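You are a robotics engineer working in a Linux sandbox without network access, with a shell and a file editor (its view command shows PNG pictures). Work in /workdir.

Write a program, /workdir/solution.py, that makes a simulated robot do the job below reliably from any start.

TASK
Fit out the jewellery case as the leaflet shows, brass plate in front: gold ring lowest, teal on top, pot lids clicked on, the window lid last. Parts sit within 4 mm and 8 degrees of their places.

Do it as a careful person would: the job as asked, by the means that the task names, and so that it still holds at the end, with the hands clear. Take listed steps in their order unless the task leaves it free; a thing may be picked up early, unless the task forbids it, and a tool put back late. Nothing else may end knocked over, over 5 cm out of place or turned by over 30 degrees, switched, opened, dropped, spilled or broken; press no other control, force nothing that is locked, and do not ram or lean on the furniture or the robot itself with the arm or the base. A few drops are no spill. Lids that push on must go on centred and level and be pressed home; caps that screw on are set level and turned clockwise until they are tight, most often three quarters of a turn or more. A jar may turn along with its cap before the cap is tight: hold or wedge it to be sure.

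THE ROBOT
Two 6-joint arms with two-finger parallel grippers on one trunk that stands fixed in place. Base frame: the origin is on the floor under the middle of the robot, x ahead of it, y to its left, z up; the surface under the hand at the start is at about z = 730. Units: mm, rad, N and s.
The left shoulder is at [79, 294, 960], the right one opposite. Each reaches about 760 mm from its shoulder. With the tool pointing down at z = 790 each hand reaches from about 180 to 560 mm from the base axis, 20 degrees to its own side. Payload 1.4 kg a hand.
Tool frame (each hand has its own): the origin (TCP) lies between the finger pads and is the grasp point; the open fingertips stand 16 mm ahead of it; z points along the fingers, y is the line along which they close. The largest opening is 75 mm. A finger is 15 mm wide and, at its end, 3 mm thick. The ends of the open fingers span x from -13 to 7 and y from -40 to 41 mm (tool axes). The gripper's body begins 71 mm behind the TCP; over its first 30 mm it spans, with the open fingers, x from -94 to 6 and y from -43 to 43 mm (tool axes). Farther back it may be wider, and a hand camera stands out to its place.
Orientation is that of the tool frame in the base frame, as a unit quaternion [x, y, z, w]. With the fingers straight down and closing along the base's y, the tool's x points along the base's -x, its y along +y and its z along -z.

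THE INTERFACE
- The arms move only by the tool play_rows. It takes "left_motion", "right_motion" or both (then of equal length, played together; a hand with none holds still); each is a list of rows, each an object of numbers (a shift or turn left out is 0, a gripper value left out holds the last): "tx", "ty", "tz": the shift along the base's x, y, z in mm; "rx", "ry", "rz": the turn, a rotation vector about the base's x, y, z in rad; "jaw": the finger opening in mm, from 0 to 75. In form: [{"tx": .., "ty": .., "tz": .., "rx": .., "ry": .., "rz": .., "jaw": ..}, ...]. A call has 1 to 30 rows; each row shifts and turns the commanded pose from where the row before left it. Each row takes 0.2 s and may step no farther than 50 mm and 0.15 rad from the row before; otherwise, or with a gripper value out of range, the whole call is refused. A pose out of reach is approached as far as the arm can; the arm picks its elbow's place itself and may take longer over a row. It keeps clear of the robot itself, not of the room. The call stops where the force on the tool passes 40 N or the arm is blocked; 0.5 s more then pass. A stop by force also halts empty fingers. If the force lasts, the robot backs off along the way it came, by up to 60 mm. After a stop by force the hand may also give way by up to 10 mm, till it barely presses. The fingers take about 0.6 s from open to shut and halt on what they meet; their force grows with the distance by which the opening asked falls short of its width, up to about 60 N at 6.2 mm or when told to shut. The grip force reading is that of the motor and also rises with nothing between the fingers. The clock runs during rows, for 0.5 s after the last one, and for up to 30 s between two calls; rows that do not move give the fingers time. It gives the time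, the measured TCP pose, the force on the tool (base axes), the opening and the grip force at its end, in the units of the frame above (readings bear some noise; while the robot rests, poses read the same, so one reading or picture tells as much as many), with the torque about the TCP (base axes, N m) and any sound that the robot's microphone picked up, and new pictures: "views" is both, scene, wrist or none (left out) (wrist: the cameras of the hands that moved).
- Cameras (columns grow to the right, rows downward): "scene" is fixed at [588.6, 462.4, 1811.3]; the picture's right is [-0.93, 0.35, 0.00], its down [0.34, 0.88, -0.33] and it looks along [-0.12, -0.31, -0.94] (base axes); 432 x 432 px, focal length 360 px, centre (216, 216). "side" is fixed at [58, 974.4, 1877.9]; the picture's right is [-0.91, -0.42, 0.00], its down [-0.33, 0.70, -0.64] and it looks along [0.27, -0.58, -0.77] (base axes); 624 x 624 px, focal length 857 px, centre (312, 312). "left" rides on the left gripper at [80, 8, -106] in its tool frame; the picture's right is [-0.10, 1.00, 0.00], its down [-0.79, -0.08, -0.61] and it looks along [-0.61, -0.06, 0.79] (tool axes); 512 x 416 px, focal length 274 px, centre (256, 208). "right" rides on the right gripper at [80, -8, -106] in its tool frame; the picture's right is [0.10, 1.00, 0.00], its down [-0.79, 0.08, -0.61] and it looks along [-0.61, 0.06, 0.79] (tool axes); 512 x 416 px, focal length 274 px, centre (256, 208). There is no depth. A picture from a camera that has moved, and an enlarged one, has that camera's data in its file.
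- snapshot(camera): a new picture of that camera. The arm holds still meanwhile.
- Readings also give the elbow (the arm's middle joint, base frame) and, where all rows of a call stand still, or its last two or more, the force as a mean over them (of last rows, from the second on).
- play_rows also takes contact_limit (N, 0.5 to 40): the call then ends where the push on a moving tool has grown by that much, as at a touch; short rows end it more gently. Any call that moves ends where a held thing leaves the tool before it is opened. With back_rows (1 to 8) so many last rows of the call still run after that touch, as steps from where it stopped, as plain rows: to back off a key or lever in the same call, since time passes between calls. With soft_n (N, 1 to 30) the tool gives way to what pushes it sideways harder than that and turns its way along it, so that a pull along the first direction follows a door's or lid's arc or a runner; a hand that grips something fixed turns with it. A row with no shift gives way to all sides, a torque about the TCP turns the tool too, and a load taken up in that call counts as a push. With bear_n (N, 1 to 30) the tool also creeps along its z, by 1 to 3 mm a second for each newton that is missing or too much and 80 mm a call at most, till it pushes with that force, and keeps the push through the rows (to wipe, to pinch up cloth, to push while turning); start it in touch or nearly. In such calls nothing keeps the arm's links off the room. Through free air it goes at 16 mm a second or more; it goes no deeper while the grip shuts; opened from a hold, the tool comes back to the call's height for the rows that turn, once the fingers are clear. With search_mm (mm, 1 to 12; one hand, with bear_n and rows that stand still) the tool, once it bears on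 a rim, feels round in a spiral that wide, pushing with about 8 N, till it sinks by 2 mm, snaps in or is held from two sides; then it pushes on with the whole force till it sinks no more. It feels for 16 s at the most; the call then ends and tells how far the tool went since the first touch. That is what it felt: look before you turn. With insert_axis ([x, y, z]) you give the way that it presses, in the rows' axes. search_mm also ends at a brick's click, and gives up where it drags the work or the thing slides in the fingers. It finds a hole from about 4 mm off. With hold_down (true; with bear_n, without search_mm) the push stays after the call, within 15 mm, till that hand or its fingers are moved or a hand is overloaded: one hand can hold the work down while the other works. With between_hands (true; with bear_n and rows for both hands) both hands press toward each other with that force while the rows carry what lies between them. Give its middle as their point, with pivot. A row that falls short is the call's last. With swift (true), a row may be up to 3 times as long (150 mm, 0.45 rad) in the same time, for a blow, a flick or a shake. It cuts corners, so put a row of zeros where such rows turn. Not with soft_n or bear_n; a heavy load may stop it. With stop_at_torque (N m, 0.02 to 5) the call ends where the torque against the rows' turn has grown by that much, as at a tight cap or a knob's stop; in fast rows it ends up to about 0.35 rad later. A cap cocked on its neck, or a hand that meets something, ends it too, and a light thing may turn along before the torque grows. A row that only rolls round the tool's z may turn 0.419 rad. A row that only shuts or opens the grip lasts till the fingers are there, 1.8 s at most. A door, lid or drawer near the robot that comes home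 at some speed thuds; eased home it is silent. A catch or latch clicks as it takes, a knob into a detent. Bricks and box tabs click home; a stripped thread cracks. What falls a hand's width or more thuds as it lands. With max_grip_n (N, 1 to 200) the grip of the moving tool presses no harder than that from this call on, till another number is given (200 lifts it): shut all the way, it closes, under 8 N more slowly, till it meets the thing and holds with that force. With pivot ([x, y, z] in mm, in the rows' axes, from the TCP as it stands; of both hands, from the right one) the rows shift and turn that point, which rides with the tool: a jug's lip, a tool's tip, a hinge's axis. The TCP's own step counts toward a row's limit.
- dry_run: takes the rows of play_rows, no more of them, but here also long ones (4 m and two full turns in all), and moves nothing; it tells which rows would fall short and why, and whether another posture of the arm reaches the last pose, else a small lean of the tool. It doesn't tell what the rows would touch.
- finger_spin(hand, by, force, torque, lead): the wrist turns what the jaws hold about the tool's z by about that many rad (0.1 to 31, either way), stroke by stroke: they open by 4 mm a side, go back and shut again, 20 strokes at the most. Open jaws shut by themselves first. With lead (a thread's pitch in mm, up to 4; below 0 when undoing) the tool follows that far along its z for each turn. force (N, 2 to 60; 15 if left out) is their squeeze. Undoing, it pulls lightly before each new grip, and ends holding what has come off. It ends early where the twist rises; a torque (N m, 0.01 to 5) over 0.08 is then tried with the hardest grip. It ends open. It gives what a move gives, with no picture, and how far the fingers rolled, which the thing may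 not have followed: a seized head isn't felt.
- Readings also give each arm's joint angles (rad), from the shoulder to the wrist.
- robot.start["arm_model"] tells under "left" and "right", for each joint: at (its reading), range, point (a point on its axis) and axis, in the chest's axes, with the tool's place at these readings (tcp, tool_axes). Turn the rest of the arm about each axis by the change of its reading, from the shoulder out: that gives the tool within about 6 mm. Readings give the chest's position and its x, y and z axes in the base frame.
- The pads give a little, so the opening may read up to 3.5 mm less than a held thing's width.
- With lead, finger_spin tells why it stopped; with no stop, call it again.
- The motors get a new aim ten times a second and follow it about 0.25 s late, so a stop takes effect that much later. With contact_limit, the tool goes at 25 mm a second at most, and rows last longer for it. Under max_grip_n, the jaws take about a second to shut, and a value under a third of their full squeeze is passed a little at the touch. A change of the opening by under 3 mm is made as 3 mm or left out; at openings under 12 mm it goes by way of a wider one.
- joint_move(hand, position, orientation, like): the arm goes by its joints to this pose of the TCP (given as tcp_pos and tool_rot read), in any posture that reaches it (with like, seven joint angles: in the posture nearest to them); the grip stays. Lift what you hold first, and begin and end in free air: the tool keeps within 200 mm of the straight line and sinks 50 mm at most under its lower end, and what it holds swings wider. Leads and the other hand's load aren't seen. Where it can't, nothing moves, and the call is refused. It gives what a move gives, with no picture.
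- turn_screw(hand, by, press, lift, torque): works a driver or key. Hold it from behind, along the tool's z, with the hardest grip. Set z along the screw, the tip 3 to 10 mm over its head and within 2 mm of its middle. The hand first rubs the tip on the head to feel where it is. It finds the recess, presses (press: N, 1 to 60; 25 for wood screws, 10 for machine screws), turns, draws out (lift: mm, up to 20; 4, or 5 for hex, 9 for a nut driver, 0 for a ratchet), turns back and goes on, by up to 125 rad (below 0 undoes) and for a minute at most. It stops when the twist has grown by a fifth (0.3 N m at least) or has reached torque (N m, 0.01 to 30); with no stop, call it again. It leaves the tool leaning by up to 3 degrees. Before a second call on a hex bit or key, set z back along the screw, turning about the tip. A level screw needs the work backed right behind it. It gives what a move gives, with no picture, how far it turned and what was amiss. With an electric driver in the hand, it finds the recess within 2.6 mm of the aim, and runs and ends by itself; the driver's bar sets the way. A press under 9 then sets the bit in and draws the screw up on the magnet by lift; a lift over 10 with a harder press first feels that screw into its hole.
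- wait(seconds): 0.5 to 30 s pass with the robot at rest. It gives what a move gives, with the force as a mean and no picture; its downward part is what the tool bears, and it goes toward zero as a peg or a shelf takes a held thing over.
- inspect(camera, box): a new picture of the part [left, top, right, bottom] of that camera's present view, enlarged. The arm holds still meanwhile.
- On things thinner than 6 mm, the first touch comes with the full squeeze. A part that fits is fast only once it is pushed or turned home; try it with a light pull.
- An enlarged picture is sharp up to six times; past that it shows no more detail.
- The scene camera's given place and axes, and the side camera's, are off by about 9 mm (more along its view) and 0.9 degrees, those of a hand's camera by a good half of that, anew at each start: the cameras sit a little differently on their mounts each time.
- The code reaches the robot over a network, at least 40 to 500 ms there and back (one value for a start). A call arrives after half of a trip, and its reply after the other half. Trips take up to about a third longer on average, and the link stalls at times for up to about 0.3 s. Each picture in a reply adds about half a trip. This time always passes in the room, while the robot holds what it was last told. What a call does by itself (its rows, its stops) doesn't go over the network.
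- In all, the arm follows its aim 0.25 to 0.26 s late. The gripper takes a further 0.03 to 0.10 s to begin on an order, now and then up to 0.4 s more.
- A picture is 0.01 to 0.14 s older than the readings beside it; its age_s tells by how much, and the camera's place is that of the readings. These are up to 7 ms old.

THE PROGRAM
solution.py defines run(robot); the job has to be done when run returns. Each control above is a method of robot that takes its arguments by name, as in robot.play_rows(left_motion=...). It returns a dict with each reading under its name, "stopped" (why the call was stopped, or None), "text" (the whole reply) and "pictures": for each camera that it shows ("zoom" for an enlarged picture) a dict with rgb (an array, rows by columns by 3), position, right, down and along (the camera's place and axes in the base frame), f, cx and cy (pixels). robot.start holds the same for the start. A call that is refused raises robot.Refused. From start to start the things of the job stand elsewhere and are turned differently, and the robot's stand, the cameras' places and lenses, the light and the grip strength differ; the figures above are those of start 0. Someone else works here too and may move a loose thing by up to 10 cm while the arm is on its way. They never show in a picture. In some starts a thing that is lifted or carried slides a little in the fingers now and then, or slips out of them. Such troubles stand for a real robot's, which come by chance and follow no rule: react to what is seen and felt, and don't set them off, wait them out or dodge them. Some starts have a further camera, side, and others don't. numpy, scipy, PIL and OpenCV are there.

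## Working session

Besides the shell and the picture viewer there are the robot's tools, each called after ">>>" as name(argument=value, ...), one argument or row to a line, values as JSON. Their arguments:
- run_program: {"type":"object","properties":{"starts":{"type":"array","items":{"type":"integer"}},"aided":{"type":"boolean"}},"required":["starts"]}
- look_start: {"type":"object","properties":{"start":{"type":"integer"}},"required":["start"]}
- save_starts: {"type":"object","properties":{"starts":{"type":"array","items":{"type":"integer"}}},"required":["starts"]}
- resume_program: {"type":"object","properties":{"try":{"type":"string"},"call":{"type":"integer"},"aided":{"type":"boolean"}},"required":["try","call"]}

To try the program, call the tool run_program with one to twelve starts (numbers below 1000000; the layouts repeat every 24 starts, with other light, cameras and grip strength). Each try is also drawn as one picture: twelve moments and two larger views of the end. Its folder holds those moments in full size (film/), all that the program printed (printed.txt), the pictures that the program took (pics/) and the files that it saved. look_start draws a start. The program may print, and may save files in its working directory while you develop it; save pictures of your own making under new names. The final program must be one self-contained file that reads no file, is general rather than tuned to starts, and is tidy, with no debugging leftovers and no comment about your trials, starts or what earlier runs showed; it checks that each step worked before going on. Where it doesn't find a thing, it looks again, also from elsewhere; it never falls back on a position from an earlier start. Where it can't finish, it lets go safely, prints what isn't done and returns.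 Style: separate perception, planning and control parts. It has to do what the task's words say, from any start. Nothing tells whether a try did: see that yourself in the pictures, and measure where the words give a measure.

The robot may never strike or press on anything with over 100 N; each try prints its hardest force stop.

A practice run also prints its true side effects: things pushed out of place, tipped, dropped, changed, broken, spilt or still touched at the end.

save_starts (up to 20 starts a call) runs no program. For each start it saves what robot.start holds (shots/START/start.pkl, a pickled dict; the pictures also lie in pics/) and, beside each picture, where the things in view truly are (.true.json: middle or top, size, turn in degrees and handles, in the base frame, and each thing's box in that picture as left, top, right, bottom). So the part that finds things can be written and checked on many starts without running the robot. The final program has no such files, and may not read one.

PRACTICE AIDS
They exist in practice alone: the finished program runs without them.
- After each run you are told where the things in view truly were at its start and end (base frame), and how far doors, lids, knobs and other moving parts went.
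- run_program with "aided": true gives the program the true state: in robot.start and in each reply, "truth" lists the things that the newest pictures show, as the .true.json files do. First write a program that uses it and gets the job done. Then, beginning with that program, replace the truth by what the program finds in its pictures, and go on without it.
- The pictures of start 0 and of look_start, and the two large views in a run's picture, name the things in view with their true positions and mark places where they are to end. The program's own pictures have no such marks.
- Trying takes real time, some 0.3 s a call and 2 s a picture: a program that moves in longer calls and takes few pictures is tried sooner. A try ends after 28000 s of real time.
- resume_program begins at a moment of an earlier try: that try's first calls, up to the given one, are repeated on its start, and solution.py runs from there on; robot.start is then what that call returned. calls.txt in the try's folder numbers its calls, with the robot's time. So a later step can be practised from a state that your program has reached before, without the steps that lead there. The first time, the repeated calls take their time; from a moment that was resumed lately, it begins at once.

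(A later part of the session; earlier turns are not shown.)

```bash
cd /workdir && cat src/00_base.py src/10_shapes.py
```

```text
"""Fit out the jewellery case as its leaflet shows.

Lengths are in mm and angles in rad; poses are 4 x 4 matrices in the base frame.
The parts of the program, in order: geometry, models of the things and of the arms,
perception, planning, control, and the job itself.
"""
import itertools
from collections import namedtuple
from functools import cached_property

import cv2
import numpy as np
from scipy.ndimage import gaussian_filter1d
from scipy.optimize import least_squares
from scipy.spatial.transform import Rotation


class Trouble(Exception):
    """A step did not work out."""


# ============================================================================ geometry

X, Y, Z = np.eye(3)
DEG = np.pi / 180
norm = np.linalg.norm


def frame(rotation=np.eye(3), origin=(0, 0, 0)):
    pose = np.eye(4)
    pose[:3, :3], pose[:3, 3] = rotation, origin
    return pose


def shift(vector):
    return frame(origin=vector)


def turn(vector, about=(0, 0, 0)):
    """The motion that turns by a rotation vector about a point."""
    rotation = Rotation.from_rotvec(vector).as_matrix()
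    return frame(rotation, about - rotation @ about)


def inverse(pose):
    return frame(pose[:3, :3].T, -pose[:3, :3].T @ pose[:3, 3])


def apply(pose, points):
    """Points moved by one pose, or by each of many."""
    moved = np.asarray(points) @ np.swapaxes(pose[..., :3, :3], -1, -2)
    return moved + (pose[:, None, :3, 3] if pose.ndim == 3 else pose[:3, 3])


def nudged(pose, step):
    """The pose shifted by step[:3] and turned about its own origin by step[3:]."""
    return shift(step[:3]) @ turn(step[3:], pose[:3, 3]) @ pose


def difference(goal, pose):
    """The step for which nudged(pose, step) is the goal."""
    spin = Rotation.from_matrix(goal[:3, :3] @ pose[:3, :3].T).as_rotvec()
    return np.r_[goal[:3, 3] - pose[:3, 3], spin]


def unit(vectors):
    return vectors / (norm(vectors, axis=-1, keepdims=True) + 1e-12)


def wrap(angle, period=2 * np.pi):
    return (angle + period / 2) % period - period / 2


def yaw_of(pose):
    return np.arctan2(pose[1, 0] - pose[0, 1], pose[0, 0] + pose[1, 1])


def tilt_of(pose):
    return np.arccos(np.clip(pose[2, 2], -1, 1))


def standing(x, y, z, yaw=0.0):
    return shift([x, y, z]) @ turn(Z * yaw)


def tool_axes(yaw, lean, side=0.0):
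    """The tool pointing down, tipped outward toward the direction yaw, and then sideways."""
    return turn(Z * yaw) @ turn(-Y * lean) @ turn(X * side) @ turn(Y * np.pi)


def grid(*axes):
    return np.stack(np.meshgrid(*axes, indexing='ij'), -1).reshape(-1, len(axes))


def span(half, step):
    """Evenly spaced values from -half to half that include zero."""
    count = int(half / step + 1e-6)
    return np.arange(-count, count + 1) * step


# ============================================================================ models of the things

class Shape:
    """A rigid shape with its origin in the middle of its foot.

    Its solid is a union of rounded blocks and of tubes about z. What a camera can see of it is
    listed as ridges: points along a line, the line's direction, and the radius with which the
    surface curves round that line (zero for a sharp edge).
    """

    STEP = 2.0

    def __init__(self):
        self.blocks, self.tubes = [], []
        self.ridges = np.zeros((0, 7))

    def _add(self, points, tangents, radius):
        points, tangents = np.broadcast_arrays(np.atleast_2d(points), np.atleast_2d(tangents))
        self.ridges = np.vstack([self.ridges, np.c_[points, unit(tangents), np.full(len(points), radius)]])
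        return self

    def line(self, *corners, radius=0.0):
        for a, b in itertools.pairwise(np.array(corners, float)):
            count = max(1, int(norm(b - a) / self.STEP))
            self._add(a + np.outer(np.arange(count) + 0.5, b - a) / count, b - a, radius)
        return self

    def arc(self, centre, size, first=X, second=Y, angle=2 * np.pi, radius=0.0):
        count = max(8, int(size * angle / self.STEP * 1.5))
        angles = (np.arange(count)[:, None] + 0.5) * angle / count
        return self._add(centre + size * (np.cos(angles) * first + np.sin(angles) * second),
                         np.cos(angles) * second - np.sin(angles) * first, radius)

    def circle(self, size, z, radius=0.0):
        return self.arc(Z * z, size, radius=radius)

    def ball(self, centre, radius):
        return self._add(centre, grid(*[span(1, 1)] * 3)[14:], radius)

    def rectangle(self, x, y, z):
        return self.line((-x, -y, z), (x, -y, z), (x, y, z), (-x, y, z), (-x, -y, z))

    def block(self, low, high, radius=0.0, edges=False):
        low, high = np.minimum(low, high) + radius, np.maximum(low, high) - radius
        self.blocks.append(((low + high) / 2, (high - low) / 2, radius))
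        if edges:
            corners = grid(*zip(low, high))
            for a, b in itertools.combinations(corners, 2):
                if np.count_nonzero(a - b) == 1:
                    self.line(a, b, radius=radius)
            for corner in corners if radius else ():
                self.ball(corner, radius)
        return self

    def tube(self, inner, outer, bottom, top):
        self.tubes.append((inner or -outer, outer, bottom, top))
        return self.line(Z * bottom, Z * top, radius=outer)

    def bounds(self):
        corners = [centre + sign * (half + radius) for centre, half, radius in self.blocks for sign in (-1, 1)]
        corners += [corner for _, r, low, high in self.tubes for corner in ((-r, -r, low), (r, r, high))]
        corners = np.array(corners, float).reshape(-1, 3)
        return corners.min(0, initial=np.inf), corners.max(0, initial=-np.inf)

    @cached_property
    def core(self):
        """Some points that are spread through the solid."""
        low, high = self.bounds()
        points = np.random.default_rng(0).uniform(low, high, (1500, 3))
        return points[self.distance(points) < -0.7][:70]

    @cached_property
    def hull(self):
        """Points on the sharp edges and round the rounded ones, to judge how far the shape extends."""
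        points = grid(*np.linspace(*self.bounds(), 9).T)
        slopes = np.stack([self.distance(points + 0.1 * axis) - self.distance(points - 0.1 * axis) for axis in np.eye(3)], -1)
        distance = self.distance(points)
        return (points - unit(slopes) * distance[:, None])[distance > -0.01][::2]

    def hides(self, points, eye):
        """Which points the solid hides from an eye."""
        if self.tubes or any(radius for _, _, radius in self.blocks):
            return _ray_depth(self, points, eye) < -0.25
        hidden = np.zeros(len(points), bool)
        for centre, half, _ in self.blocks:
            enter, leave = _crossing(points, eye, centre - half + 0.1, centre + half - 0.1)
            hidden |= enter < leave
        return hidden

    def distance(self, points):
        """Signed distance of points from the solid."""
        nearest = np.full(points.shape[:-1], np.inf)
        for centre, half, radius in self.blocks:
            nearest = np.minimum(nearest, _box_distance(np.abs(points - centre) - half) - radius)
        if self.tubes:
            flat = np.stack([norm(points[..., :2], axis=-1), points[..., 2]], -1)
            for inner, outer, bottom, top in self.tubes:
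                beyond = np.maximum((inner, bottom) - flat, flat - (outer, top))
                nearest = np.minimum(nearest, _box_distance(beyond))
        return nearest


def _box_distance(beyond):
    outside = np.maximum(beyond, 0)
    return np.sqrt(np.einsum('...i,...i', outside, outside)) + np.minimum(beyond.max(-1), 0)


def _crossing(points, eye, low, high):
    """At what shares of the way from each point to the eye that way enters and leaves a box."""
    way = eye - points + 1e-9
    a, b = (low - points) / way, (high - points) / way
    return np.minimum(a, b).max(-1, initial=0), np.maximum(a, b).min(-1, initial=1)


def _ray_depth(shape, points, eye):
    """The least signed distance from a shape on the way from each point to the eye."""
    low, high = shape.bounds()
    enter, leave = _crossing(points, eye, low - 1, high + 1)
    depth, near = np.full(len(points), np.inf), enter < leave
    shares = enter[near, None] + (leave - enter)[near, None] * np.linspace(0, 1, 32) ** 1.5
    depth[near] = shape.distance(points[near, None] + shares[..., None] * (eye - points[near, None])).min(-1)
    return depth


class Body:
    """A shape at a pose."""

    def __init__(self, shape, pose):
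        self.shape, self.pose = shape, pose
        self.low, self.high = shape.bounds()

    def hides(self, points, eye):
        back = inverse(self.pose)
        return self.shape.hides(apply(back, points), apply(back, eye))

    def distance(self, points, within):
        """Signed distance of points from the body; exact only for those that are within a margin."""
        local = apply(inverse(self.pose), points)
        near = ((local > self.low - within) & (local < self.high + within)).all(-1)
        out = np.full(near.shape, float(within))
        out[near] = np.minimum(self.shape.distance(local[near]), within)
        return out


class Assembly:
    """Bodies that are fitted to a picture as one shape."""

    def __init__(self, bodies):
        self.bodies = bodies
        self.ridges = np.vstack([np.c_[apply(body.pose, body.shape.ridges[:, :3]), body.shape.ridges[:, 3:6] @ body.pose[:3, :3].T,
                                       body.shape.ridges[:, 6]] for body in bodies])

    def bounds(self):
        return self.ridges[:, :3].min(0), self.ridges[:, :3].max(0)

    def hides(self, points, eye):
        hidden = np.zeros(len(points), bool)
        for body in self.bodies:
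            hidden[~hidden] = body.hides(points[~hidden], eye)
        return hidden


class Gripper:
    """The hand at one opening, in the tool frame."""

    # Along a finger: z, x of its back edge, and its inner and outer face beyond half the opening.
    PROFILE = np.array([[-71, -94, 2.7, 26], [-54, -94, 2.7, 25.5], [-50, -80, 2.5, 23.8], [-38, -57, 1.9, 18.7],
                        [-28, -42.8, 1.4, 14.5], [-16, -32.7, 0.8, 9.5], [-9, -26.8, 0.45, 7.05],
                        [-2, -20.85, 0.1, 5.95], [8, -12.7, 0, 4.15], [15.8, -5.2, 0, 2.75]])
    FRONT, TIP = 6.0, 15.8

    def __init__(self, gap):
        self.gap = gap

    def bounds(self):
        return np.array([-94, -66, -150]), np.array([self.FRONT, 66, self.TIP])

    def hides(self, points, eye):
        return _ray_depth(self, points, eye) < 1.0

    def distance(self, points):
        x, y, z = np.moveaxis(points, -1, 0)
        back, inner, outer = (np.interp(z, self.PROFILE[:, 0], column) for column in self.PROFILE.T[1:])
        side = np.abs(y) - self.gap / 2
        fingers = np.max([x - self.FRONT, back - x, z - self.TIP, -72 - z, inner - side, side - outer], axis=0)
        housing = np.max([x - self.FRONT, -94 - x, z + 53, np.abs(y) - 45], axis=0)
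        return np.minimum(fingers, housing)

    def edges(self):
        """The edges of the open fingers that the hand's own camera sees."""
        shape = Shape()
        z, back, inner, outer = self.PROFILE[3:].T
        for sign in (1, -1):
            def y(beyond):
                return sign * (self.gap / 2 + beyond)
            shape.line(*zip(np.full(len(z), self.FRONT), y(outer), z), (self.FRONT, y(0), self.TIP),
                       *list(zip(back, y(inner), z))[:0:-1])
            shape.line((self.FRONT, y(0.2), 0), (self.FRONT, y(2.75), -38))
        return shape

    def skin(self):
        """Points that cover the fingers, the housing, the wrist and the camera."""
        z = np.r_[np.arange(self.TIP, -20, -4), np.arange(-22, -72, -8)]
        back, inner, outer = (np.interp(z, self.PROFILE[:, 0], column) for column in self.PROFILE.T[1:])
        points = [np.c_[self.FRONT + share * (back - self.FRONT), sign * (self.gap / 2 + face), z]
                  for share in (0, 0.25, 0.5, 0.75, 1) for face in (inner, outer) for sign in (1, -1)]
        points.append(grid(np.linspace(-94, self.FRONT, 6), span(45, 15), [-54, -90]))
        points.append(grid([-75, -44, -13], [-30, 0, 30], [-130, -180, -230, -270]))
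        points.append(grid([20, 45], [-12, 12], [-112]))
        points.append(grid([70, 85, 100], [-22, 0, 22], [-100, -115, -132]))
        return np.vstack(points)
```

```bash
cd /workdir && cat src/12_things.py
```

```text
MAT = 736.0

# The case frame: x away from the brass plate, y to the left, z up from the underside.
INNER_X, INNER_Y, FLOOR, RIB_TOP, RIM = 77.0, 112.0, 6.0, 34.0, 55.7
CROSSING, CELL_X, CELL_Y = 38.17, 39.75, 76.33
POT_SEATS = {'white': (-CELL_X, CELL_Y), 'red': (-CELL_X, 0), 'green': (-CELL_X, -CELL_Y)}
POST_SEAT = (CELL_X, 0)


def _case():
    shape = Shape().rectangle(85, 120, 0).rectangle(85, 120, RIM)
    shape.rectangle(INNER_X, INNER_Y, FLOOR).rectangle(INNER_X, INNER_Y, RIM)
    shape.block((-85, -120, 0), (85, 120, FLOOR))
    for sign in (1, -1):
        shape.block((sign * INNER_X, -120, 0), (sign * 85, 120, RIM))
        shape.block((-85, sign * INNER_Y, 0), (85, sign * 120, RIM))
        for side in (1, -1):
            shape.line((side * 85, sign * 120, 0), (side * 85, sign * 120, RIM))
            shape.block((side * 3.1, sign * (INNER_Y - 3), 0), (side * 6.1, sign * INNER_Y, RIB_TOP))
            for y in (CROSSING, -CROSSING):
                shape.block((sign * (INNER_X - 3), y + side * 3.1, 0), (sign * INNER_X, y + side * 6.1, RIB_TOP))
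    for seat in [*POT_SEATS.values(), POST_SEAT]:
        shape.arc(np.r_[seat, 7.6], 24.4, radius=1.4)
    return shape


def _divider(half, notches, mouth):
    """A plate along x with notches that run from its middle height to the edge at the height mouth."""
    shape = Shape().block((-half, -2.5, 0), (half, 2.5, 34), edges=True)
    for x, y in itertools.product(notches, (2.5, -2.5)):
        shape.line((x - 3, y, mouth), (x - 3, y, 17), (x + 3, y, 17), (x + 3, y, mouth))
    return shape


def _rack():
    shape = Shape()
    for near, far in ((-60, -43.2), (-36.8, -3.2), (3.2, 36.8), (43.2, 60)):
        shape.block((near, -61, 0), (far, 61, 13.5), edges=True)
    return shape


def _roll():
    shape = Shape().block((-35.5, -10.5, 0), (35.5, 10.5, 25.5)).block((-35.5, -10.5, 2), (35.5, 10.5, 36), 10.5)
    shape.line((-35.5, 0, 25.5), (35.5, 0, 25.5), radius=10.5).rectangle(35.4, 10.4, 0.1)
    for sign in (1, -1):
        shape.arc(np.array([sign * 35.4, 0, 25.5]), 10.4, Y, Z, np.pi)
        for y in (10.4, -10.4):
            shape.line((sign * 35.4, y, 0), (sign * 35.4, y, 25.5))
    return shape


def _window_lid():
    shape = Shape().rectangle(85, 120, 7).rectangle(85, 120, 15).rectangle(63.2, 98.2, 15)
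    for sign in (1, -1):
        shape.block((sign * 85, -120, 7), (sign * 63.2, 120, 15)).block((-85, sign * 120, 7), (85, sign * 98.2, 15))
        shape.block((sign * 76, -111, 0), (sign * 70, 111, 7)).block((-76, sign * 111, 0), (76, sign * 105, 7))
    return shape.tube(0, 11.4, 27.3, 38.6).circle(11.3, 38.7).circle(11.3, 27.3).tube(0, 5.7, 14, 27.3)


CASE, RACK = _case(), _rack()

Grasp = namedtuple('Grasp', 'pose width cost')


def pinches(width, tips, yaw=0.0, cost=0.0):
    """Grasps from above at every lean, with the fingertips at each of the given points."""
    return [Grasp(shift(tip) @ tool_axes(yaw, lean) @ shift([-np.clip(10 * lean, -2, 2), 0, -Gripper.TIP]), width, cost)
            for tip in tips for lean in np.arange(-30, 53, 7.5) * DEG]


def pinches_round(width, centre, axes, cost):
    """Grasps of a middle point from all sides, closing along the y of the given axes."""
    return [Grasp(shift(centre) @ axes @ turn(Y * lean) @ turn(Z * flip) @ shift(-10 * Z), width, cost)
            for lean in np.arange(0, 360, 10) * DEG for flip in (0, np.pi)]


def rocked(edge, degrees, cost):
    """Poses tipped either way over a lower edge along x, from which a thing falls back on its foot."""
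    return [(turn(-X * sign * angle * DEG, np.array(edge) * [1, sign, 1]), cost * angle)
            for angle in degrees for sign in (1, -1)]


def raised(variants, heights):
    """The variants, and each of them let go from some mm higher."""
    return [(shift(Z * height) @ pose, cost + 0.25 * height) for pose, cost in variants for height in (0, *heights)]


UPRIGHT = [(np.eye(4), 0.0)]


class Kind:
    """A kind of part and how it is handled.

    order: into how many equal turns about z its symmetry divides.
    releases: poses, relative to its place, in which it may be let go, each with a cost.
    gates: heights over that pose at which it is lined up before it goes lower.
    play: how well it has to be lined up there: along its x and y, and about z.
    rests: the ways it may lie on the table.
    """

    def __init__(self, shape, order, grasps, gates, play, releases=UPRIGHT, rests=(np.eye(4),)):
        self.shape, self.grasps, self.gates, self.play, self.releases, self.rests = shape, grasps, gates, play, releases, rests
        self.round = order > 2
        self.twins = np.array([turn(Z * 2 * np.pi * k / order) for k in range(order)])


LONG_DIVIDER = Kind(_divider(111.5, [CROSSING, -CROSSING], 34), 2,
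                    pinches(5, [(0, 0, 19)]) + pinches(5, [(x, 0, 19) for x in (18, -18)], cost=0.3)
                    + pinches(5, [(x, 0, 19) for x in (58, -58)], cost=1.5),
                    [54, 32], (0.4, 0.4, 0.003),
                    UPRIGHT + [(shift(Z * (28 - 1 / (angle * DEG))) @ turn(X * sign * angle * DEG), angle)
                               for angle in (2.5, 4, 5.5, 7, 9) for sign in (1, -1)])
SHORT_DIVIDER = Kind(_divider(76.5, [0], 0), 2, pinches(5, [(x, 0, 19) for x in (17, -17, 24, -24)]),
                     [54, 32], (0.4, 0.4, 0.004))
PILLOW = Kind(Shape().block((-31, -22, 0), (31, 22, 36.2), 10.4, edges=True), 2,
              pinches(44, [(0, 0, 16)]) + pinches(62, [(0, 0, 18)], np.pi / 2, cost=0.5),
              [54], (1.0, 1.0, 0.02), raised(UPRIGHT + rocked((0, 11.6, 10.4), (8, 16, 24), 0.08), (6, 12, 18)))
ROLL = Kind(_roll(), 2,
            pinches(21, [(0, 0, 18), (0, 0, 22)]) + pinches(21, [(x, 0, 20) for x in (12, -12)], cost=0.3)
            + pinches_round(71, (0, 0, 17), turn(Z * np.pi / 2), 3) + pinches_round(36, (0, 0, 18), turn(X * np.pi / 2), 1),
            [54], (0.6, 0.6, 0.01), raised(UPRIGHT + rocked((0, 10.5, 0), (8, 13, 18), 0.06), (4, 8, 12, 16)),
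            (np.eye(4), shift([0, 18, 10.5]) @ turn(X * np.pi / 2)))
POST = Kind(Shape().tube(0, 22, 0, 7.5).tube(0, 7.5, 7.5, 40).circle(21.9, 7.4).circle(21.9, 0.1).circle(7.5, 7.5).circle(4.4, 44),
            24, pinches(15, [(0, 0, 22)]), [54, 8], (0.6, 0.6, 9))
RING = Kind(Shape().tube(9, 12, 0.7, 8.3).circle(12, 8.3).circle(12, 0.7).circle(9, 8.3).circle(9, 0.7),
            24, pinches(24, [(0, 0, 2.8)]), [42], (0.9, 0.9, 9), raised(UPRIGHT, (4, 8, 12)))
POT = Kind(Shape().tube(19, 22, 0, 32).tube(0, 21, 0, 3).circle(22, 31.8).circle(19, 31.8).circle(22, 0),
           24, pinches(44, [(0, 0, 16), (0, 0, 21)]), [54, 8], (0.6, 0.6, 9))
POT_LID = Kind(Shape().tube(0, 22, 6, 14).tube(0, 18.2, 0, 6).circle(22, 13.9).circle(22, 6).circle(18.1, 0.4).circle(6.6, 14),
               24, pinches(44, [(0, 0, 7.8)]), [28, 10], (0.45, 0.45, 9))
WINDOW_LID = Kind(_window_lid(), 2, [grasp for yaw in np.arange(12) * np.pi / 12 for grasp in pinches(22.8, [(0, 0, 26)], yaw)],
                  [24, 11], (0.6, 0.6, 0.004))


class Part:
    """One part: where it belongs in the case, and where it was last seen."""

    def __init__(self, name, kind, colour, place, onto=None):
        self.name, self.kind, self.shape, self.colour, self.place, self.onto = name, kind, kind.shape, colour, place, onto
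        self.pose = None
        self.inside = False

    @property
    def body(self):
        return Body(self.shape, self.pose)


def leaflet_steps():
    """All parts, in the order in which the leaflet puts them in."""
    across = np.pi / 2
    parts = [Part('long divider', LONG_DIVIDER, None, standing(0, 0, FLOOR, across))]
    parts += [Part('short divider', SHORT_DIVIDER, None, standing(0, y, FLOOR)) for y in (-CROSSING, CROSSING)]
    post = Part('ring post', POST, 'black', standing(*POST_SEAT, FLOOR))
    parts += [Part('pillow', PILLOW, 'blue', standing(CELL_X, -CELL_Y, FLOOR, across)), post]
    parts += [Part('ring roll', ROLL, 'pink', standing(CELL_X, CELL_Y + y, FLOOR)) for y in (22, -21.3, 0.3)]
    parts += [Part(f'{colour} ring', RING, colour, standing(*POST_SEAT, FLOOR + 7.5 + 9 * level), post)
              for level, colour in enumerate(('gold', 'silver', 'teal'))]
    pots = [Part(f'{colour} pot', POT, colour, standing(*seat, FLOOR)) for colour, seat in list(POT_SEATS.items())[::-1]]
    parts += pots + [Part(f'{pot.name} lid', POT_LID, pot.colour, shift(26 * Z) @ pot.place, pot) for pot in pots]
    return parts + [Part('window lid', WINDOW_LID, None, standing(0, 0, RIM - 7))]


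class Scene:
    """What is known of the table: the case, the parts, and what else must not be touched."""

    def __init__(self, case):
        self.case, self.table = case, case.copy()
        self.parts, self.rack = leaflet_steps(), None

    def move_case(self, pose):
        """Put the case, with all that is in it, at a new pose."""
        for part in self.parts:
            if part.inside:
                part.pose = pose @ inverse(self.case) @ part.pose
        self.case = pose

    def bodies(self, but=None):
        known = [part.body for part in self.parts if part.pose is not None and part is not but]
        return [Body(CASE, self.case), *known, *filter(None, [self.rack])]

    def filled_case(self, but=None):
        """The case and its contents as one shape."""
        back = inverse(self.case)
        return Assembly([Body(CASE, np.eye(4))] + [Body(part.shape, back @ part.pose)
                                                   for part in self.parts if part.inside and part is not but])

    def leaflet_room(self, points):
        """How far points are from the leaflet, which leans back on its stand behind the case."""
        x, y, z = np.moveaxis(apply(inverse(self.table), points), -1, 0)
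        return np.max([0.88 * (138 + 0.5 * z - x), y - 265, -225 - y, z - 290], axis=0)
```

```bash
cd /workdir && cat src/20_arm.py src/22_calib.py src/30_view.py src/40_survey.py
```

```text
# ============================================================================ models of the arms

JOINTS = [0, 1, 3, 4, 5, 6]


def _spin(axis, angles):
    """Rotation matrices about one coordinate axis for an array of angles."""
    i, j = (axis + 1) % 3, (axis + 2) % 3
    out = np.zeros(np.shape(angles) + (3, 3))
    out[..., axis, axis] = 1
    out[..., i, i] = out[..., j, j] = np.cos(angles)
    out[..., j, i] = np.sin(angles)
    out[..., i, j] = -out[..., j, i]
    return out


class Kinematics:
    """A yaw joint, three pitch joints, a side joint and a roll joint, solved in closed form.

    Angles are counted right-handed from the pose with arm and tool pointing straight up.
    """

    ZERO = np.array([0, 0, 0, 0, np.pi / 2, 0])

    def __init__(self, start, side):
        model = start['arm_model'][side]
        points = np.array(model['point'])[JOINTS] + np.round(start['chest position'])
        axes = unit(np.array(model['axis'])[JOINTS])
        motion, at, along = np.eye(4), [], []
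        for point, axis, angle in zip(points, axes, self.ZERO - np.array(model['at'])[JOINTS]):
            at.append(apply(motion, point))
            along.append(motion[:3, :3] @ axis)
            motion = motion @ turn(axis * angle, point)
        tcp = apply(motion, model['tcp'] + np.round(start['chest position']))
        wrist = np.r_[at[5][:2], at[4][2]]
        self.signs = np.sign(np.sum(along * np.array([Z, Y, Y, Y, X, Z]), axis=1))
        self.limits = np.sort(self.angles(np.array(model['range']).T), axis=0)
        self.base = np.r_[at[0][:2], at[1][2]]
        self.links = np.diff([self.base, at[1], at[2], at[3], wrist, tcp], axis=0) * [1, 0, 1]
        self.straight = -np.arctan2(self.links[2, 0], self.links[2, 2])

    def angles(self, readings):
        return (np.asarray(readings)[..., JOINTS] - self.ZERO) * self.signs

    def chain(self, q):
        """The tool pose, a point on each joint axis, and the axes."""
        rotation, point, points, axes = np.eye(3), self.base, [], []
        for axis, angle, link in zip((2, 1, 1, 1, 0, 2), q, (0, 1, 2, 3, None, 4)):
            points.append(point)
            axes.append(rotation[:, axis])
            rotation = rotation @ _spin(axis, angle)
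            if link is not None:
                point = point + rotation @ self.links[link]
        return frame(rotation, point), np.array(points), np.array(axes)

    def pose(self, q):
        return self.chain(q)[0]

    def jacobian(self, q, point=None):
        pose, points, axes = self.chain(q)
        point = pose[:3, 3] if point is None else point
        return np.vstack([np.cross(axes, point - points).T, axes.T])

    def solve(self, poses):
        """Elbow-up joint angles for one pose or many, and how far they are from any limit."""
        rotation = poses[..., :3, :3]
        wrist = poses[..., :3, 3] - rotation @ self.links[4] - self.base
        heading = np.arctan2(wrist[..., 1], wrist[..., 0])
        local = _spin(2, -heading) @ rotation
        pitch = np.arctan2(local[..., 0, 2], local[..., 2, 2]) % (2 * np.pi)
        out = np.hypot(wrist[..., 0], wrist[..., 1]) - self.links[0, 0] - self.links[3, 2] * np.sin(pitch)
        up = wrist[..., 2] - self.links[3, 2] * np.cos(pitch)
        upper, fore = norm(self.links[1]), norm(self.links[2])
        cosine = (out ** 2 + up ** 2 - upper ** 2 - fore ** 2) / (2 * upper * fore)
        bend = np.arccos(np.clip(cosine, -1, 1))
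        shoulder = np.arctan2(out, up) - np.arctan2(fore * np.sin(bend), upper + fore * np.cos(bend))
        elbow = bend + self.straight
        q = np.stack([heading, shoulder, elbow, pitch - shoulder - elbow,
                      -np.arcsin(np.clip(local[..., 1, 2], -1, 1)),
                      np.arctan2(local[..., 1, 0], local[..., 1, 1])], -1)
        room = np.minimum(q - self.limits[0], self.limits[1] - q).min(-1)
        return q, np.minimum(room, np.where(cosine < 1, bend - 0.2, 0.8 - cosine))

    def confined(self, q):
        """The nearest joint angles that the arm can be told to take."""
        low = self.limits[0].copy()
        low[2] = self.straight + 0.1
        return np.clip(q, low + 0.005, self.limits[1] - 0.005)

    def weight_torques(self, q):
        """Roughly what the arm's own weight puts on each joint, in N m."""
        pose, points, axes = self.chain(q)
        masses = [(1.3, points[1:3].mean(0), 2), (1.0, points[2:4].mean(0), 3), (0.6, points[3:5].mean(0), 4),
                  (0.25, apply(pose, [-44, 0, -130]), 5), (0.7, apply(pose, [-40, 0, -80]), 6)]
        torques = np.zeros(6)
        for mass, centre, carriers in masses:
            lever = centre - points[:carriers]
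            torques[:carriers] += 0.00981 * mass * (lever[:, 0] * axes[:carriers, 1] - lever[:, 1] * axes[:carriers, 0])
        return torques

    def motor_angles(self, reply, side):
        """The joint readings, sharpened by the finer readings of the tool and the elbow."""
        q = self.angles(reply[f'{side}_joint angles'])
        tool = frame(Rotation.from_quat(reply[f'{side}_tool_rot']).as_matrix(), reply[f'{side}_tcp_pos'])
        pose, points, _ = self.chain(q)
        rows = np.vstack([self.jacobian(q), self.jacobian(q, points[2])[:3] * [1, 1, 0, 0, 0, 0], np.eye(6)])
        misses = np.r_[difference(tool, pose), reply[f'{side}_elbow'] - points[2], np.zeros(6)]
        noise = np.repeat([0.12, 0.0009, 0.15, 0.0006], [3, 3, 3, 6])
        return q + np.linalg.lstsq(rows / noise[:, None], misses / noise, rcond=None)[0]


Sighting = namedtuple('Sighting', 'motor slack camera information')


class Calibration:
    """Where an arm's links and camera truly are, given what its motors read.

    Each joint has an offset, gives under the arm's weight, and has play; the camera sits a
    little off its place. All of these are fitted to sightings of the case and of the fingers.
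    """

    MEAN = np.array([[0] * 6, [0, 1.5e-3, 1.5e-3, 4e-3, 4e-3, 0], [3.2e-3, 1.5e-3, 1e-3, 1e-3, 3e-3, 1.7e-3], [0] * 6])
    SPREAD = np.array([[0.02, 0.02, 0.02, 0.05, 0.05, 0.05], [1e-6, 1e-3, 1.5e-3, 8e-3, 8e-3, 1e-6], [1e-3] * 6,
                       [4, 4, 4, 0.006, 0.006, 0.006]])

    def __init__(self, kinematics, start, side):
        picture = start['pictures'][side]
        axes = Rotation.from_matrix(np.array([picture['right'], picture['down'], picture['along']]).T)
        self.kinematics = kinematics
        self.nominal = inverse(kinematics.pose(kinematics.motor_angles(start, side))) @ frame(axes.as_matrix(), picture['position'])
        self.case_sightings, self.finger_sightings = [], []
        self.adopt(np.zeros(self.MEAN.size))

    def adopt(self, deviations):
        self.deviations = deviations
        self.offset, self.flex, self.play, seat = self.MEAN + self.SPREAD * deviations.reshape(self.MEAN.shape)
        self.mount = nudged(self.nominal, seat)

    def bias(self, q):
        return self.offset + self.flex * self.kinematics.weight_torques(q)

    def links(self, motor, slack):
        """The links' angles; slack tells, from -1 to 1, where in its play each motor stands."""
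        return motor + self.bias(motor) - self.play * slack

    def misses(self, case):
        """How far each sighting is from what this calibration predicts, in standard deviations."""
        out = []
        for sighting in self.case_sightings:
            camera = self.kinematics.pose(self.links(sighting.motor, sighting.slack)) @ self.mount
            out.append(sighting.information @ difference(inverse(case) @ camera @ inverse(sighting.camera), np.eye(4)))
        for sighting in self.finger_sightings:
            out.append(sighting.information @ difference(self.mount @ inverse(sighting.camera), np.eye(4)))
        return np.array(out).reshape(-1, 6)


def sighting_of(hand, view, fit, sigmas):
    """The camera's pose in the frame of a fitted shape, weighted for the fit and for further noise."""
    axes = np.kron(np.eye(2), fit.pose[:3, :3])
    spread = np.linalg.inv(axes.T @ fit.information @ axes + belief([30] * 3 + [0.2] * 3)) + np.diag(np.square(sigmas))
    weight = np.linalg.cholesky(np.linalg.inv(spread)).T
    return Sighting(hand.motor, hand.slack, inverse(fit.pose) @ view.camera, weight)


def calibrate(calibrations, case):
    """Fit the arms' calibrations and the level case's pose to all sightings; gives that pose."""
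    def unpack(x):
        for calibration, deviations in zip(calibrations, x[4:].reshape(len(calibrations), -1)):
            calibration.adopt(deviations)
        return standing(*x[:3], x[3] / 100)

    def residuals(x):
        pose = unpack(x)
        misses = np.vstack([calibration.misses(pose) for calibration in calibrations])
        softened = misses / (1 + np.sum(misses ** 2, axis=1, keepdims=True) / 60) ** 0.25
        return np.r_[softened.ravel(), x[4:], (x[2] - MAT) / 2]

    guess = np.r_[case[:3, 3], 100 * yaw_of(case), np.ravel([calibration.deviations for calibration in calibrations])]
    return unpack(least_squares(residuals, guess, max_nfev=8, ftol=1e-4).x)


class Friction:
    """How far each motor's aim must lead it for the joint to move; learnt from every free move."""

    # Per joint: lead in the direction of travel, steady sag, and the growth of both with the load.
    MEAN = np.array([[5, 0, 0, 0], [25, -4, 2, -1], [17, 0, 0, 0], [21, -2, 0, 0], [16, 0, 0, 0], [15, 0, 0, 0]]) / 1e3
    SPREAD = np.array([[2, 1.5, 0.1, 0.1], [5, 6, 1.2, 1.2], [4, 5, 0.1, 0.1], [4, 3, 5, 5], [4, 2, 0.1, 0.1], [3, 2, 0.1, 0.1]]) / 1e3
    NOISE = np.array([2, 4, 5, 4, 2, 2.5]) / 1e3
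    USUAL_LOAD = np.array([0, 10, 5.3, 0.3, 0, 0])

    def __init__(self, kinematics):
        self.kinematics = kinematics
        self.terms = self.MEAN.copy()
        self.spread = np.array([np.diag(row ** 2) for row in self.SPREAD])

    def _features(self, q, direction):
        load = self.kinematics.weight_torques(q) - self.USUAL_LOAD
        return np.c_[direction, np.ones(6), direction * load, load]

    def lead(self, q, direction):
        return np.sum(self.terms * self._features(q, direction), axis=1)

    def learn(self, q, direction, lead):
        for joint, features in enumerate(self._features(q, direction)):
            if direction[joint]:
                gain = self.spread[joint] @ features
                variance = features @ gain + self.NOISE[joint] ** 2
                surprise = np.clip(lead[joint] - features @ self.terms[joint], *(2 * np.sqrt(variance) * np.array([-1, 1])))
                self.terms[joint] += gain * surprise / variance
                self.spread[joint] += np.diag(self.SPREAD[joint] ** 2) / 300 - np.outer(gain, gain) / variance


# ============================================================================ perception

Outline = namedtuple('Outline', 'points pixels normals index')
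Fit = namedtuple('Fit', 'pose support count information')

OPPONENT = np.array([[0.33, 0.34, 0.33], [0.8, -0.8, 0], [0.35, 0.35, -0.7]], np.float32)


def _edge_weight(contrast):
    return contrast ** 2 / (contrast ** 2 + 0.05 ** 2)


class View:
    """One picture, the pose of its camera, and the hand that is in its foreground."""

    def __init__(self, picture, camera, hand):
        self.rgb, self.camera, self.hand = picture['rgb'], camera, hand
        self.focal, self.centre = picture['f'], np.array([picture['cx'], picture['cy']]) - 0.5
        self.size = np.array(self.rgb.shape[1::-1])
        self.channels = self.rgb.astype(np.float32) @ OPPONENT.T
        self._edge_maps = {}

    def project(self, points):
        local = apply(inverse(self.camera), points)
        return self.focal * local[..., :2] / np.maximum(local[..., 2:], 1.0) + self.centre

    def sees(self, points, others=(), border=5):
        """Which points are in the picture and not hidden by the hand or other bodies."""
        pixels = self.project(points)
        seen = ((pixels > border) & (pixels < self.size - border - 1)).all(-1)
        for body in [*others, *filter(None, [self.hand])]:
            seen[seen] = ~body.hides(points[seen], self.camera[:3, 3])
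        return seen

    def outline(self, shape, pose, others=(), spacing=4.0):
        """Evenly spread points on the edges that a shape would show at a pose."""
        spine, along, radius = apply(pose, shape.ridges[:, :3]), shape.ridges[:, 3:6] @ pose[:3, :3].T, shape.ridges[:, 6:]
        index = np.r_[np.arange(len(spine)), np.flatnonzero(radius)]
        sign = np.where(np.arange(len(index)) < len(spine), 1, -1)[:, None]
        spine, along, radius = spine[index], along[index], radius[index]
        sight = self.camera[:3, 3] - spine
        across = np.cross(sight, along)
        sine = np.minimum(radius / (norm(across, axis=1, keepdims=True) + 1e-9), 1)
        points = spine + radius * (sign * unit(across) * np.sqrt(1 - sine ** 2) + np.cross(along, unit(across)) * sine)
        pixels = self.project(points)
        heading = unit(self.project(points + 0.1 * along) - pixels)
        cells = pixels // spacing @ [4, 4000] + np.arctan2(heading[:, 1], heading[:, 0]) % np.pi // 0.8
        keep = np.flatnonzero(norm(across, axis=1) > 0.2 * norm(sight, axis=1))
        keep = keep[self.sees(points[keep], [Body(shape, pose), *others])]
        keep = keep[np.unique(cells[keep], return_index=True)[1]]
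        return Outline(points[keep], pixels[keep], heading[keep, ::-1] * [-1, 1], index[keep])

    def edges_near(self, pixels, normals, reach):
        """The four clearest edges on a line through each pixel: their offsets and weights."""
        steps = np.arange(-reach - 3, reach + 3.01, 0.5)
        profile = 0
        for aside in (-1.5, 0, 1.5):
            at = (pixels + aside * normals[:, ::-1] * [-1, 1])[:, None] + steps[:, None] * normals[:, None]
            profile += cv2.remap(self.channels, at.astype(np.float32), None, cv2.INTER_CUBIC,
                                 borderMode=cv2.BORDER_REPLICATE) / 3
        slope = 2 * norm(gaussian_filter1d(profile, 1.2, axis=1, order=1), axis=2)
        contrast = slope / (gaussian_filter1d(profile[..., 0], 3, axis=1) + 25)
        peaks = np.zeros(slope.shape, bool)
        peaks[:, 5:-5] = (slope[:, 5:-5] >= slope[:, 4:-6]) & (slope[:, 5:-5] > slope[:, 6:-4])
        contrast *= peaks & (contrast > 0.015)
        row, best = np.arange(len(slope))[:, None], np.argsort(-contrast, axis=1)[:, :4].clip(1, len(steps) - 2)
        before, top, after = (slope[row, best + k] for k in (-1, 0, 1))
        fraction = ((before - after) / np.minimum(before - 2 * top + after, -1e-6)).clip(-1, 1)
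        return steps[best] + fraction / 4, _edge_weight(contrast[row, best])

    def sensitivity(self, points, normals, pivot):
        """How far outline points move along their normals when the body is nudged about a pivot."""
        local = apply(inverse(self.camera), points)
        depth = local[:, 2:]
        pull = np.c_[normals, -np.sum(normals * local[:, :2], axis=1, keepdims=True) / depth] * self.focal / depth
        pull = pull @ self.camera[:3, :3].T
        return np.c_[pull, np.cross(points - pivot, pull)]

    def edge_maps(self, blur):
        """For eight directions, how clearly an edge faces that way at each pixel."""
        if blur not in self._edge_maps:
            smooth = cv2.GaussianBlur(self.channels, (0, 0), blur)
            dx, dy = cv2.Sobel(smooth, -1, 1, 0) / 8, cv2.Sobel(smooth, -1, 0, 1) / 8
            slopes = np.array([norm(dx * np.cos(a) + dy * np.sin(a), axis=2) for a in np.arange(8) * np.pi / 8])
            clear = np.tanh((slopes - np.roll(slopes, 4, axis=0)) * blur / (smooth[..., 0] + 25) / 0.07)
            clear[:, [0, -1]] = clear[:, :, [0, -1]] = 0
            self._edge_maps[blur] = np.maximum(clear, -0.3).astype(np.float32)
        return self._edge_maps[blur]

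    def match(self, outline, offsets, blur):
        """How well the outline lies on edges when it is shifted by each of the offsets."""
        points = apply(inverse(self.camera), outline.points).astype(np.float32)
        moves = (offsets @ self.camera[:3, :3]).astype(np.float32)
        scale = np.float32(self.focal) / np.maximum(points[:, 2] + moves[:, 2:], 1)
        column, row = (np.clip((points[:, k] + moves[:, k, None]) * scale + np.float32(self.centre[k] + 0.5),
                               0, int(self.size[k] - 1)).astype(np.int32) for k in (0, 1))
        direction = (np.arctan2(outline.normals[:, 1], outline.normals[:, 0]) * 8 / np.pi).round().astype(int) % 8
        return self.edge_maps(blur)[direction, row, column].sum(1)


def belief(sigmas, pose=np.eye(4)):
    """The information matrix of a pose that is known to within sigmas along and about the axes of a frame."""
    axes = np.kron(np.eye(2), pose[:3, :3])
    return axes @ np.diag(np.array(sigmas, float) ** -2) @ axes.T


def refine(view, shape, pose, prior, others=(), expected=None, reaches=(7, 4, 3, 2.5)):
    """Pull a shape's outline onto the edges in a picture, held toward the expected pose by a prior."""
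    expected = pose if expected is None else expected
    for reach in reaches:
        outline = view.outline(shape, pose, others)
        if len(outline.points) < 8:
            return Fit(pose, 0.0, 0, np.zeros((6, 6)))
        offsets, weights = view.edges_near(outline.pixels, outline.normals, reach)
        rows = view.sensitivity(outline.points, outline.normals, pose[:3, 3])
        sigma, step, back = reach / 2 - 0.55, np.zeros(6), difference(expected, pose)
        for _ in range(8):
            agreement = weights * np.exp(-0.5 * ((offsets - (rows @ step)[:, None]) / sigma) ** 2)
            share = agreement / (agreement.sum(1, keepdims=True) + 0.15)
            information = rows.T @ (rows * share.sum(1, keepdims=True)) / (2 * sigma) ** 2
            step = np.linalg.solve(information + prior, rows.T @ (share * offsets).sum(1) / (2 * sigma) ** 2 + prior @ back)
        pose = nudged(pose, step)
    return Fit(pose, agreement.max(1).mean(), len(rows), information)


def sweep(view, shape, poses, offsets, others=(), blur=1.5, keep=5):
    """The best few distinct combinations of the given poses and offsets, with their scores."""
    found = []
    for pose in poses:
        outline = view.outline(shape, pose, others, spacing=5.0)
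        scores = view.match(outline, offsets, blur) / (len(outline.points) + 12)
        apart = 3 * blur * norm(pose[:3, 3] - view.camera[:3, 3]) / view.focal
        for _ in range(keep):
            best = scores.argmax()
            found.append((scores[best], shift(offsets[best]) @ pose))
            scores[norm(offsets - offsets[best], axis=1) < apart] = -1
    return sorted(found, key=lambda item: -item[0])[:keep]


def find_fingers(view, hand):
    """The fit of the open fingers in the hand's own picture."""
    shape, tool = Gripper(hand.gap).edges(), hand.pose
    bare = View(hand.picture, view.camera, None)
    offsets = grid(span(9, 1), span(9, 1), span(12, 3)) @ view.camera[:3, :3].T
    scores = bare.match(bare.outline(shape, tool), offsets, 1.5)
    prior = belief([5, 5, 5, 0.008, 0.008, 0.008])
    return refine(bare, shape, shift(offsets[scores.argmax()]) @ tool, prior, expected=tool)


def find_case(view, guess, reach, swing):
    """The fit of the empty case near a guess, in a picture whose camera may be some degrees off."""
    tile = min(reach, 60)
    poses = [shift([x, y, 0]) @ guess @ turn(Z * yaw)
             for x, y in grid(*[span(reach, 2 * tile)] * 2) for yaw in span(swing, 0.05)]
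    found = sweep(view, CASE, poses, grid(span(tile, 3), span(tile, 3), [0]), blur=2.5, keep=6)
    prior = belief([40, 40, 25, 0.1, 0.1, 0.1])
    fits = [refine(view, CASE, pose, prior, reaches=(12, 9, 6, 4, 3, 2.5)) for _, pose in found]
    return max(fits, key=lambda fit: fit.support * fit.count / (fit.count + 60))
```

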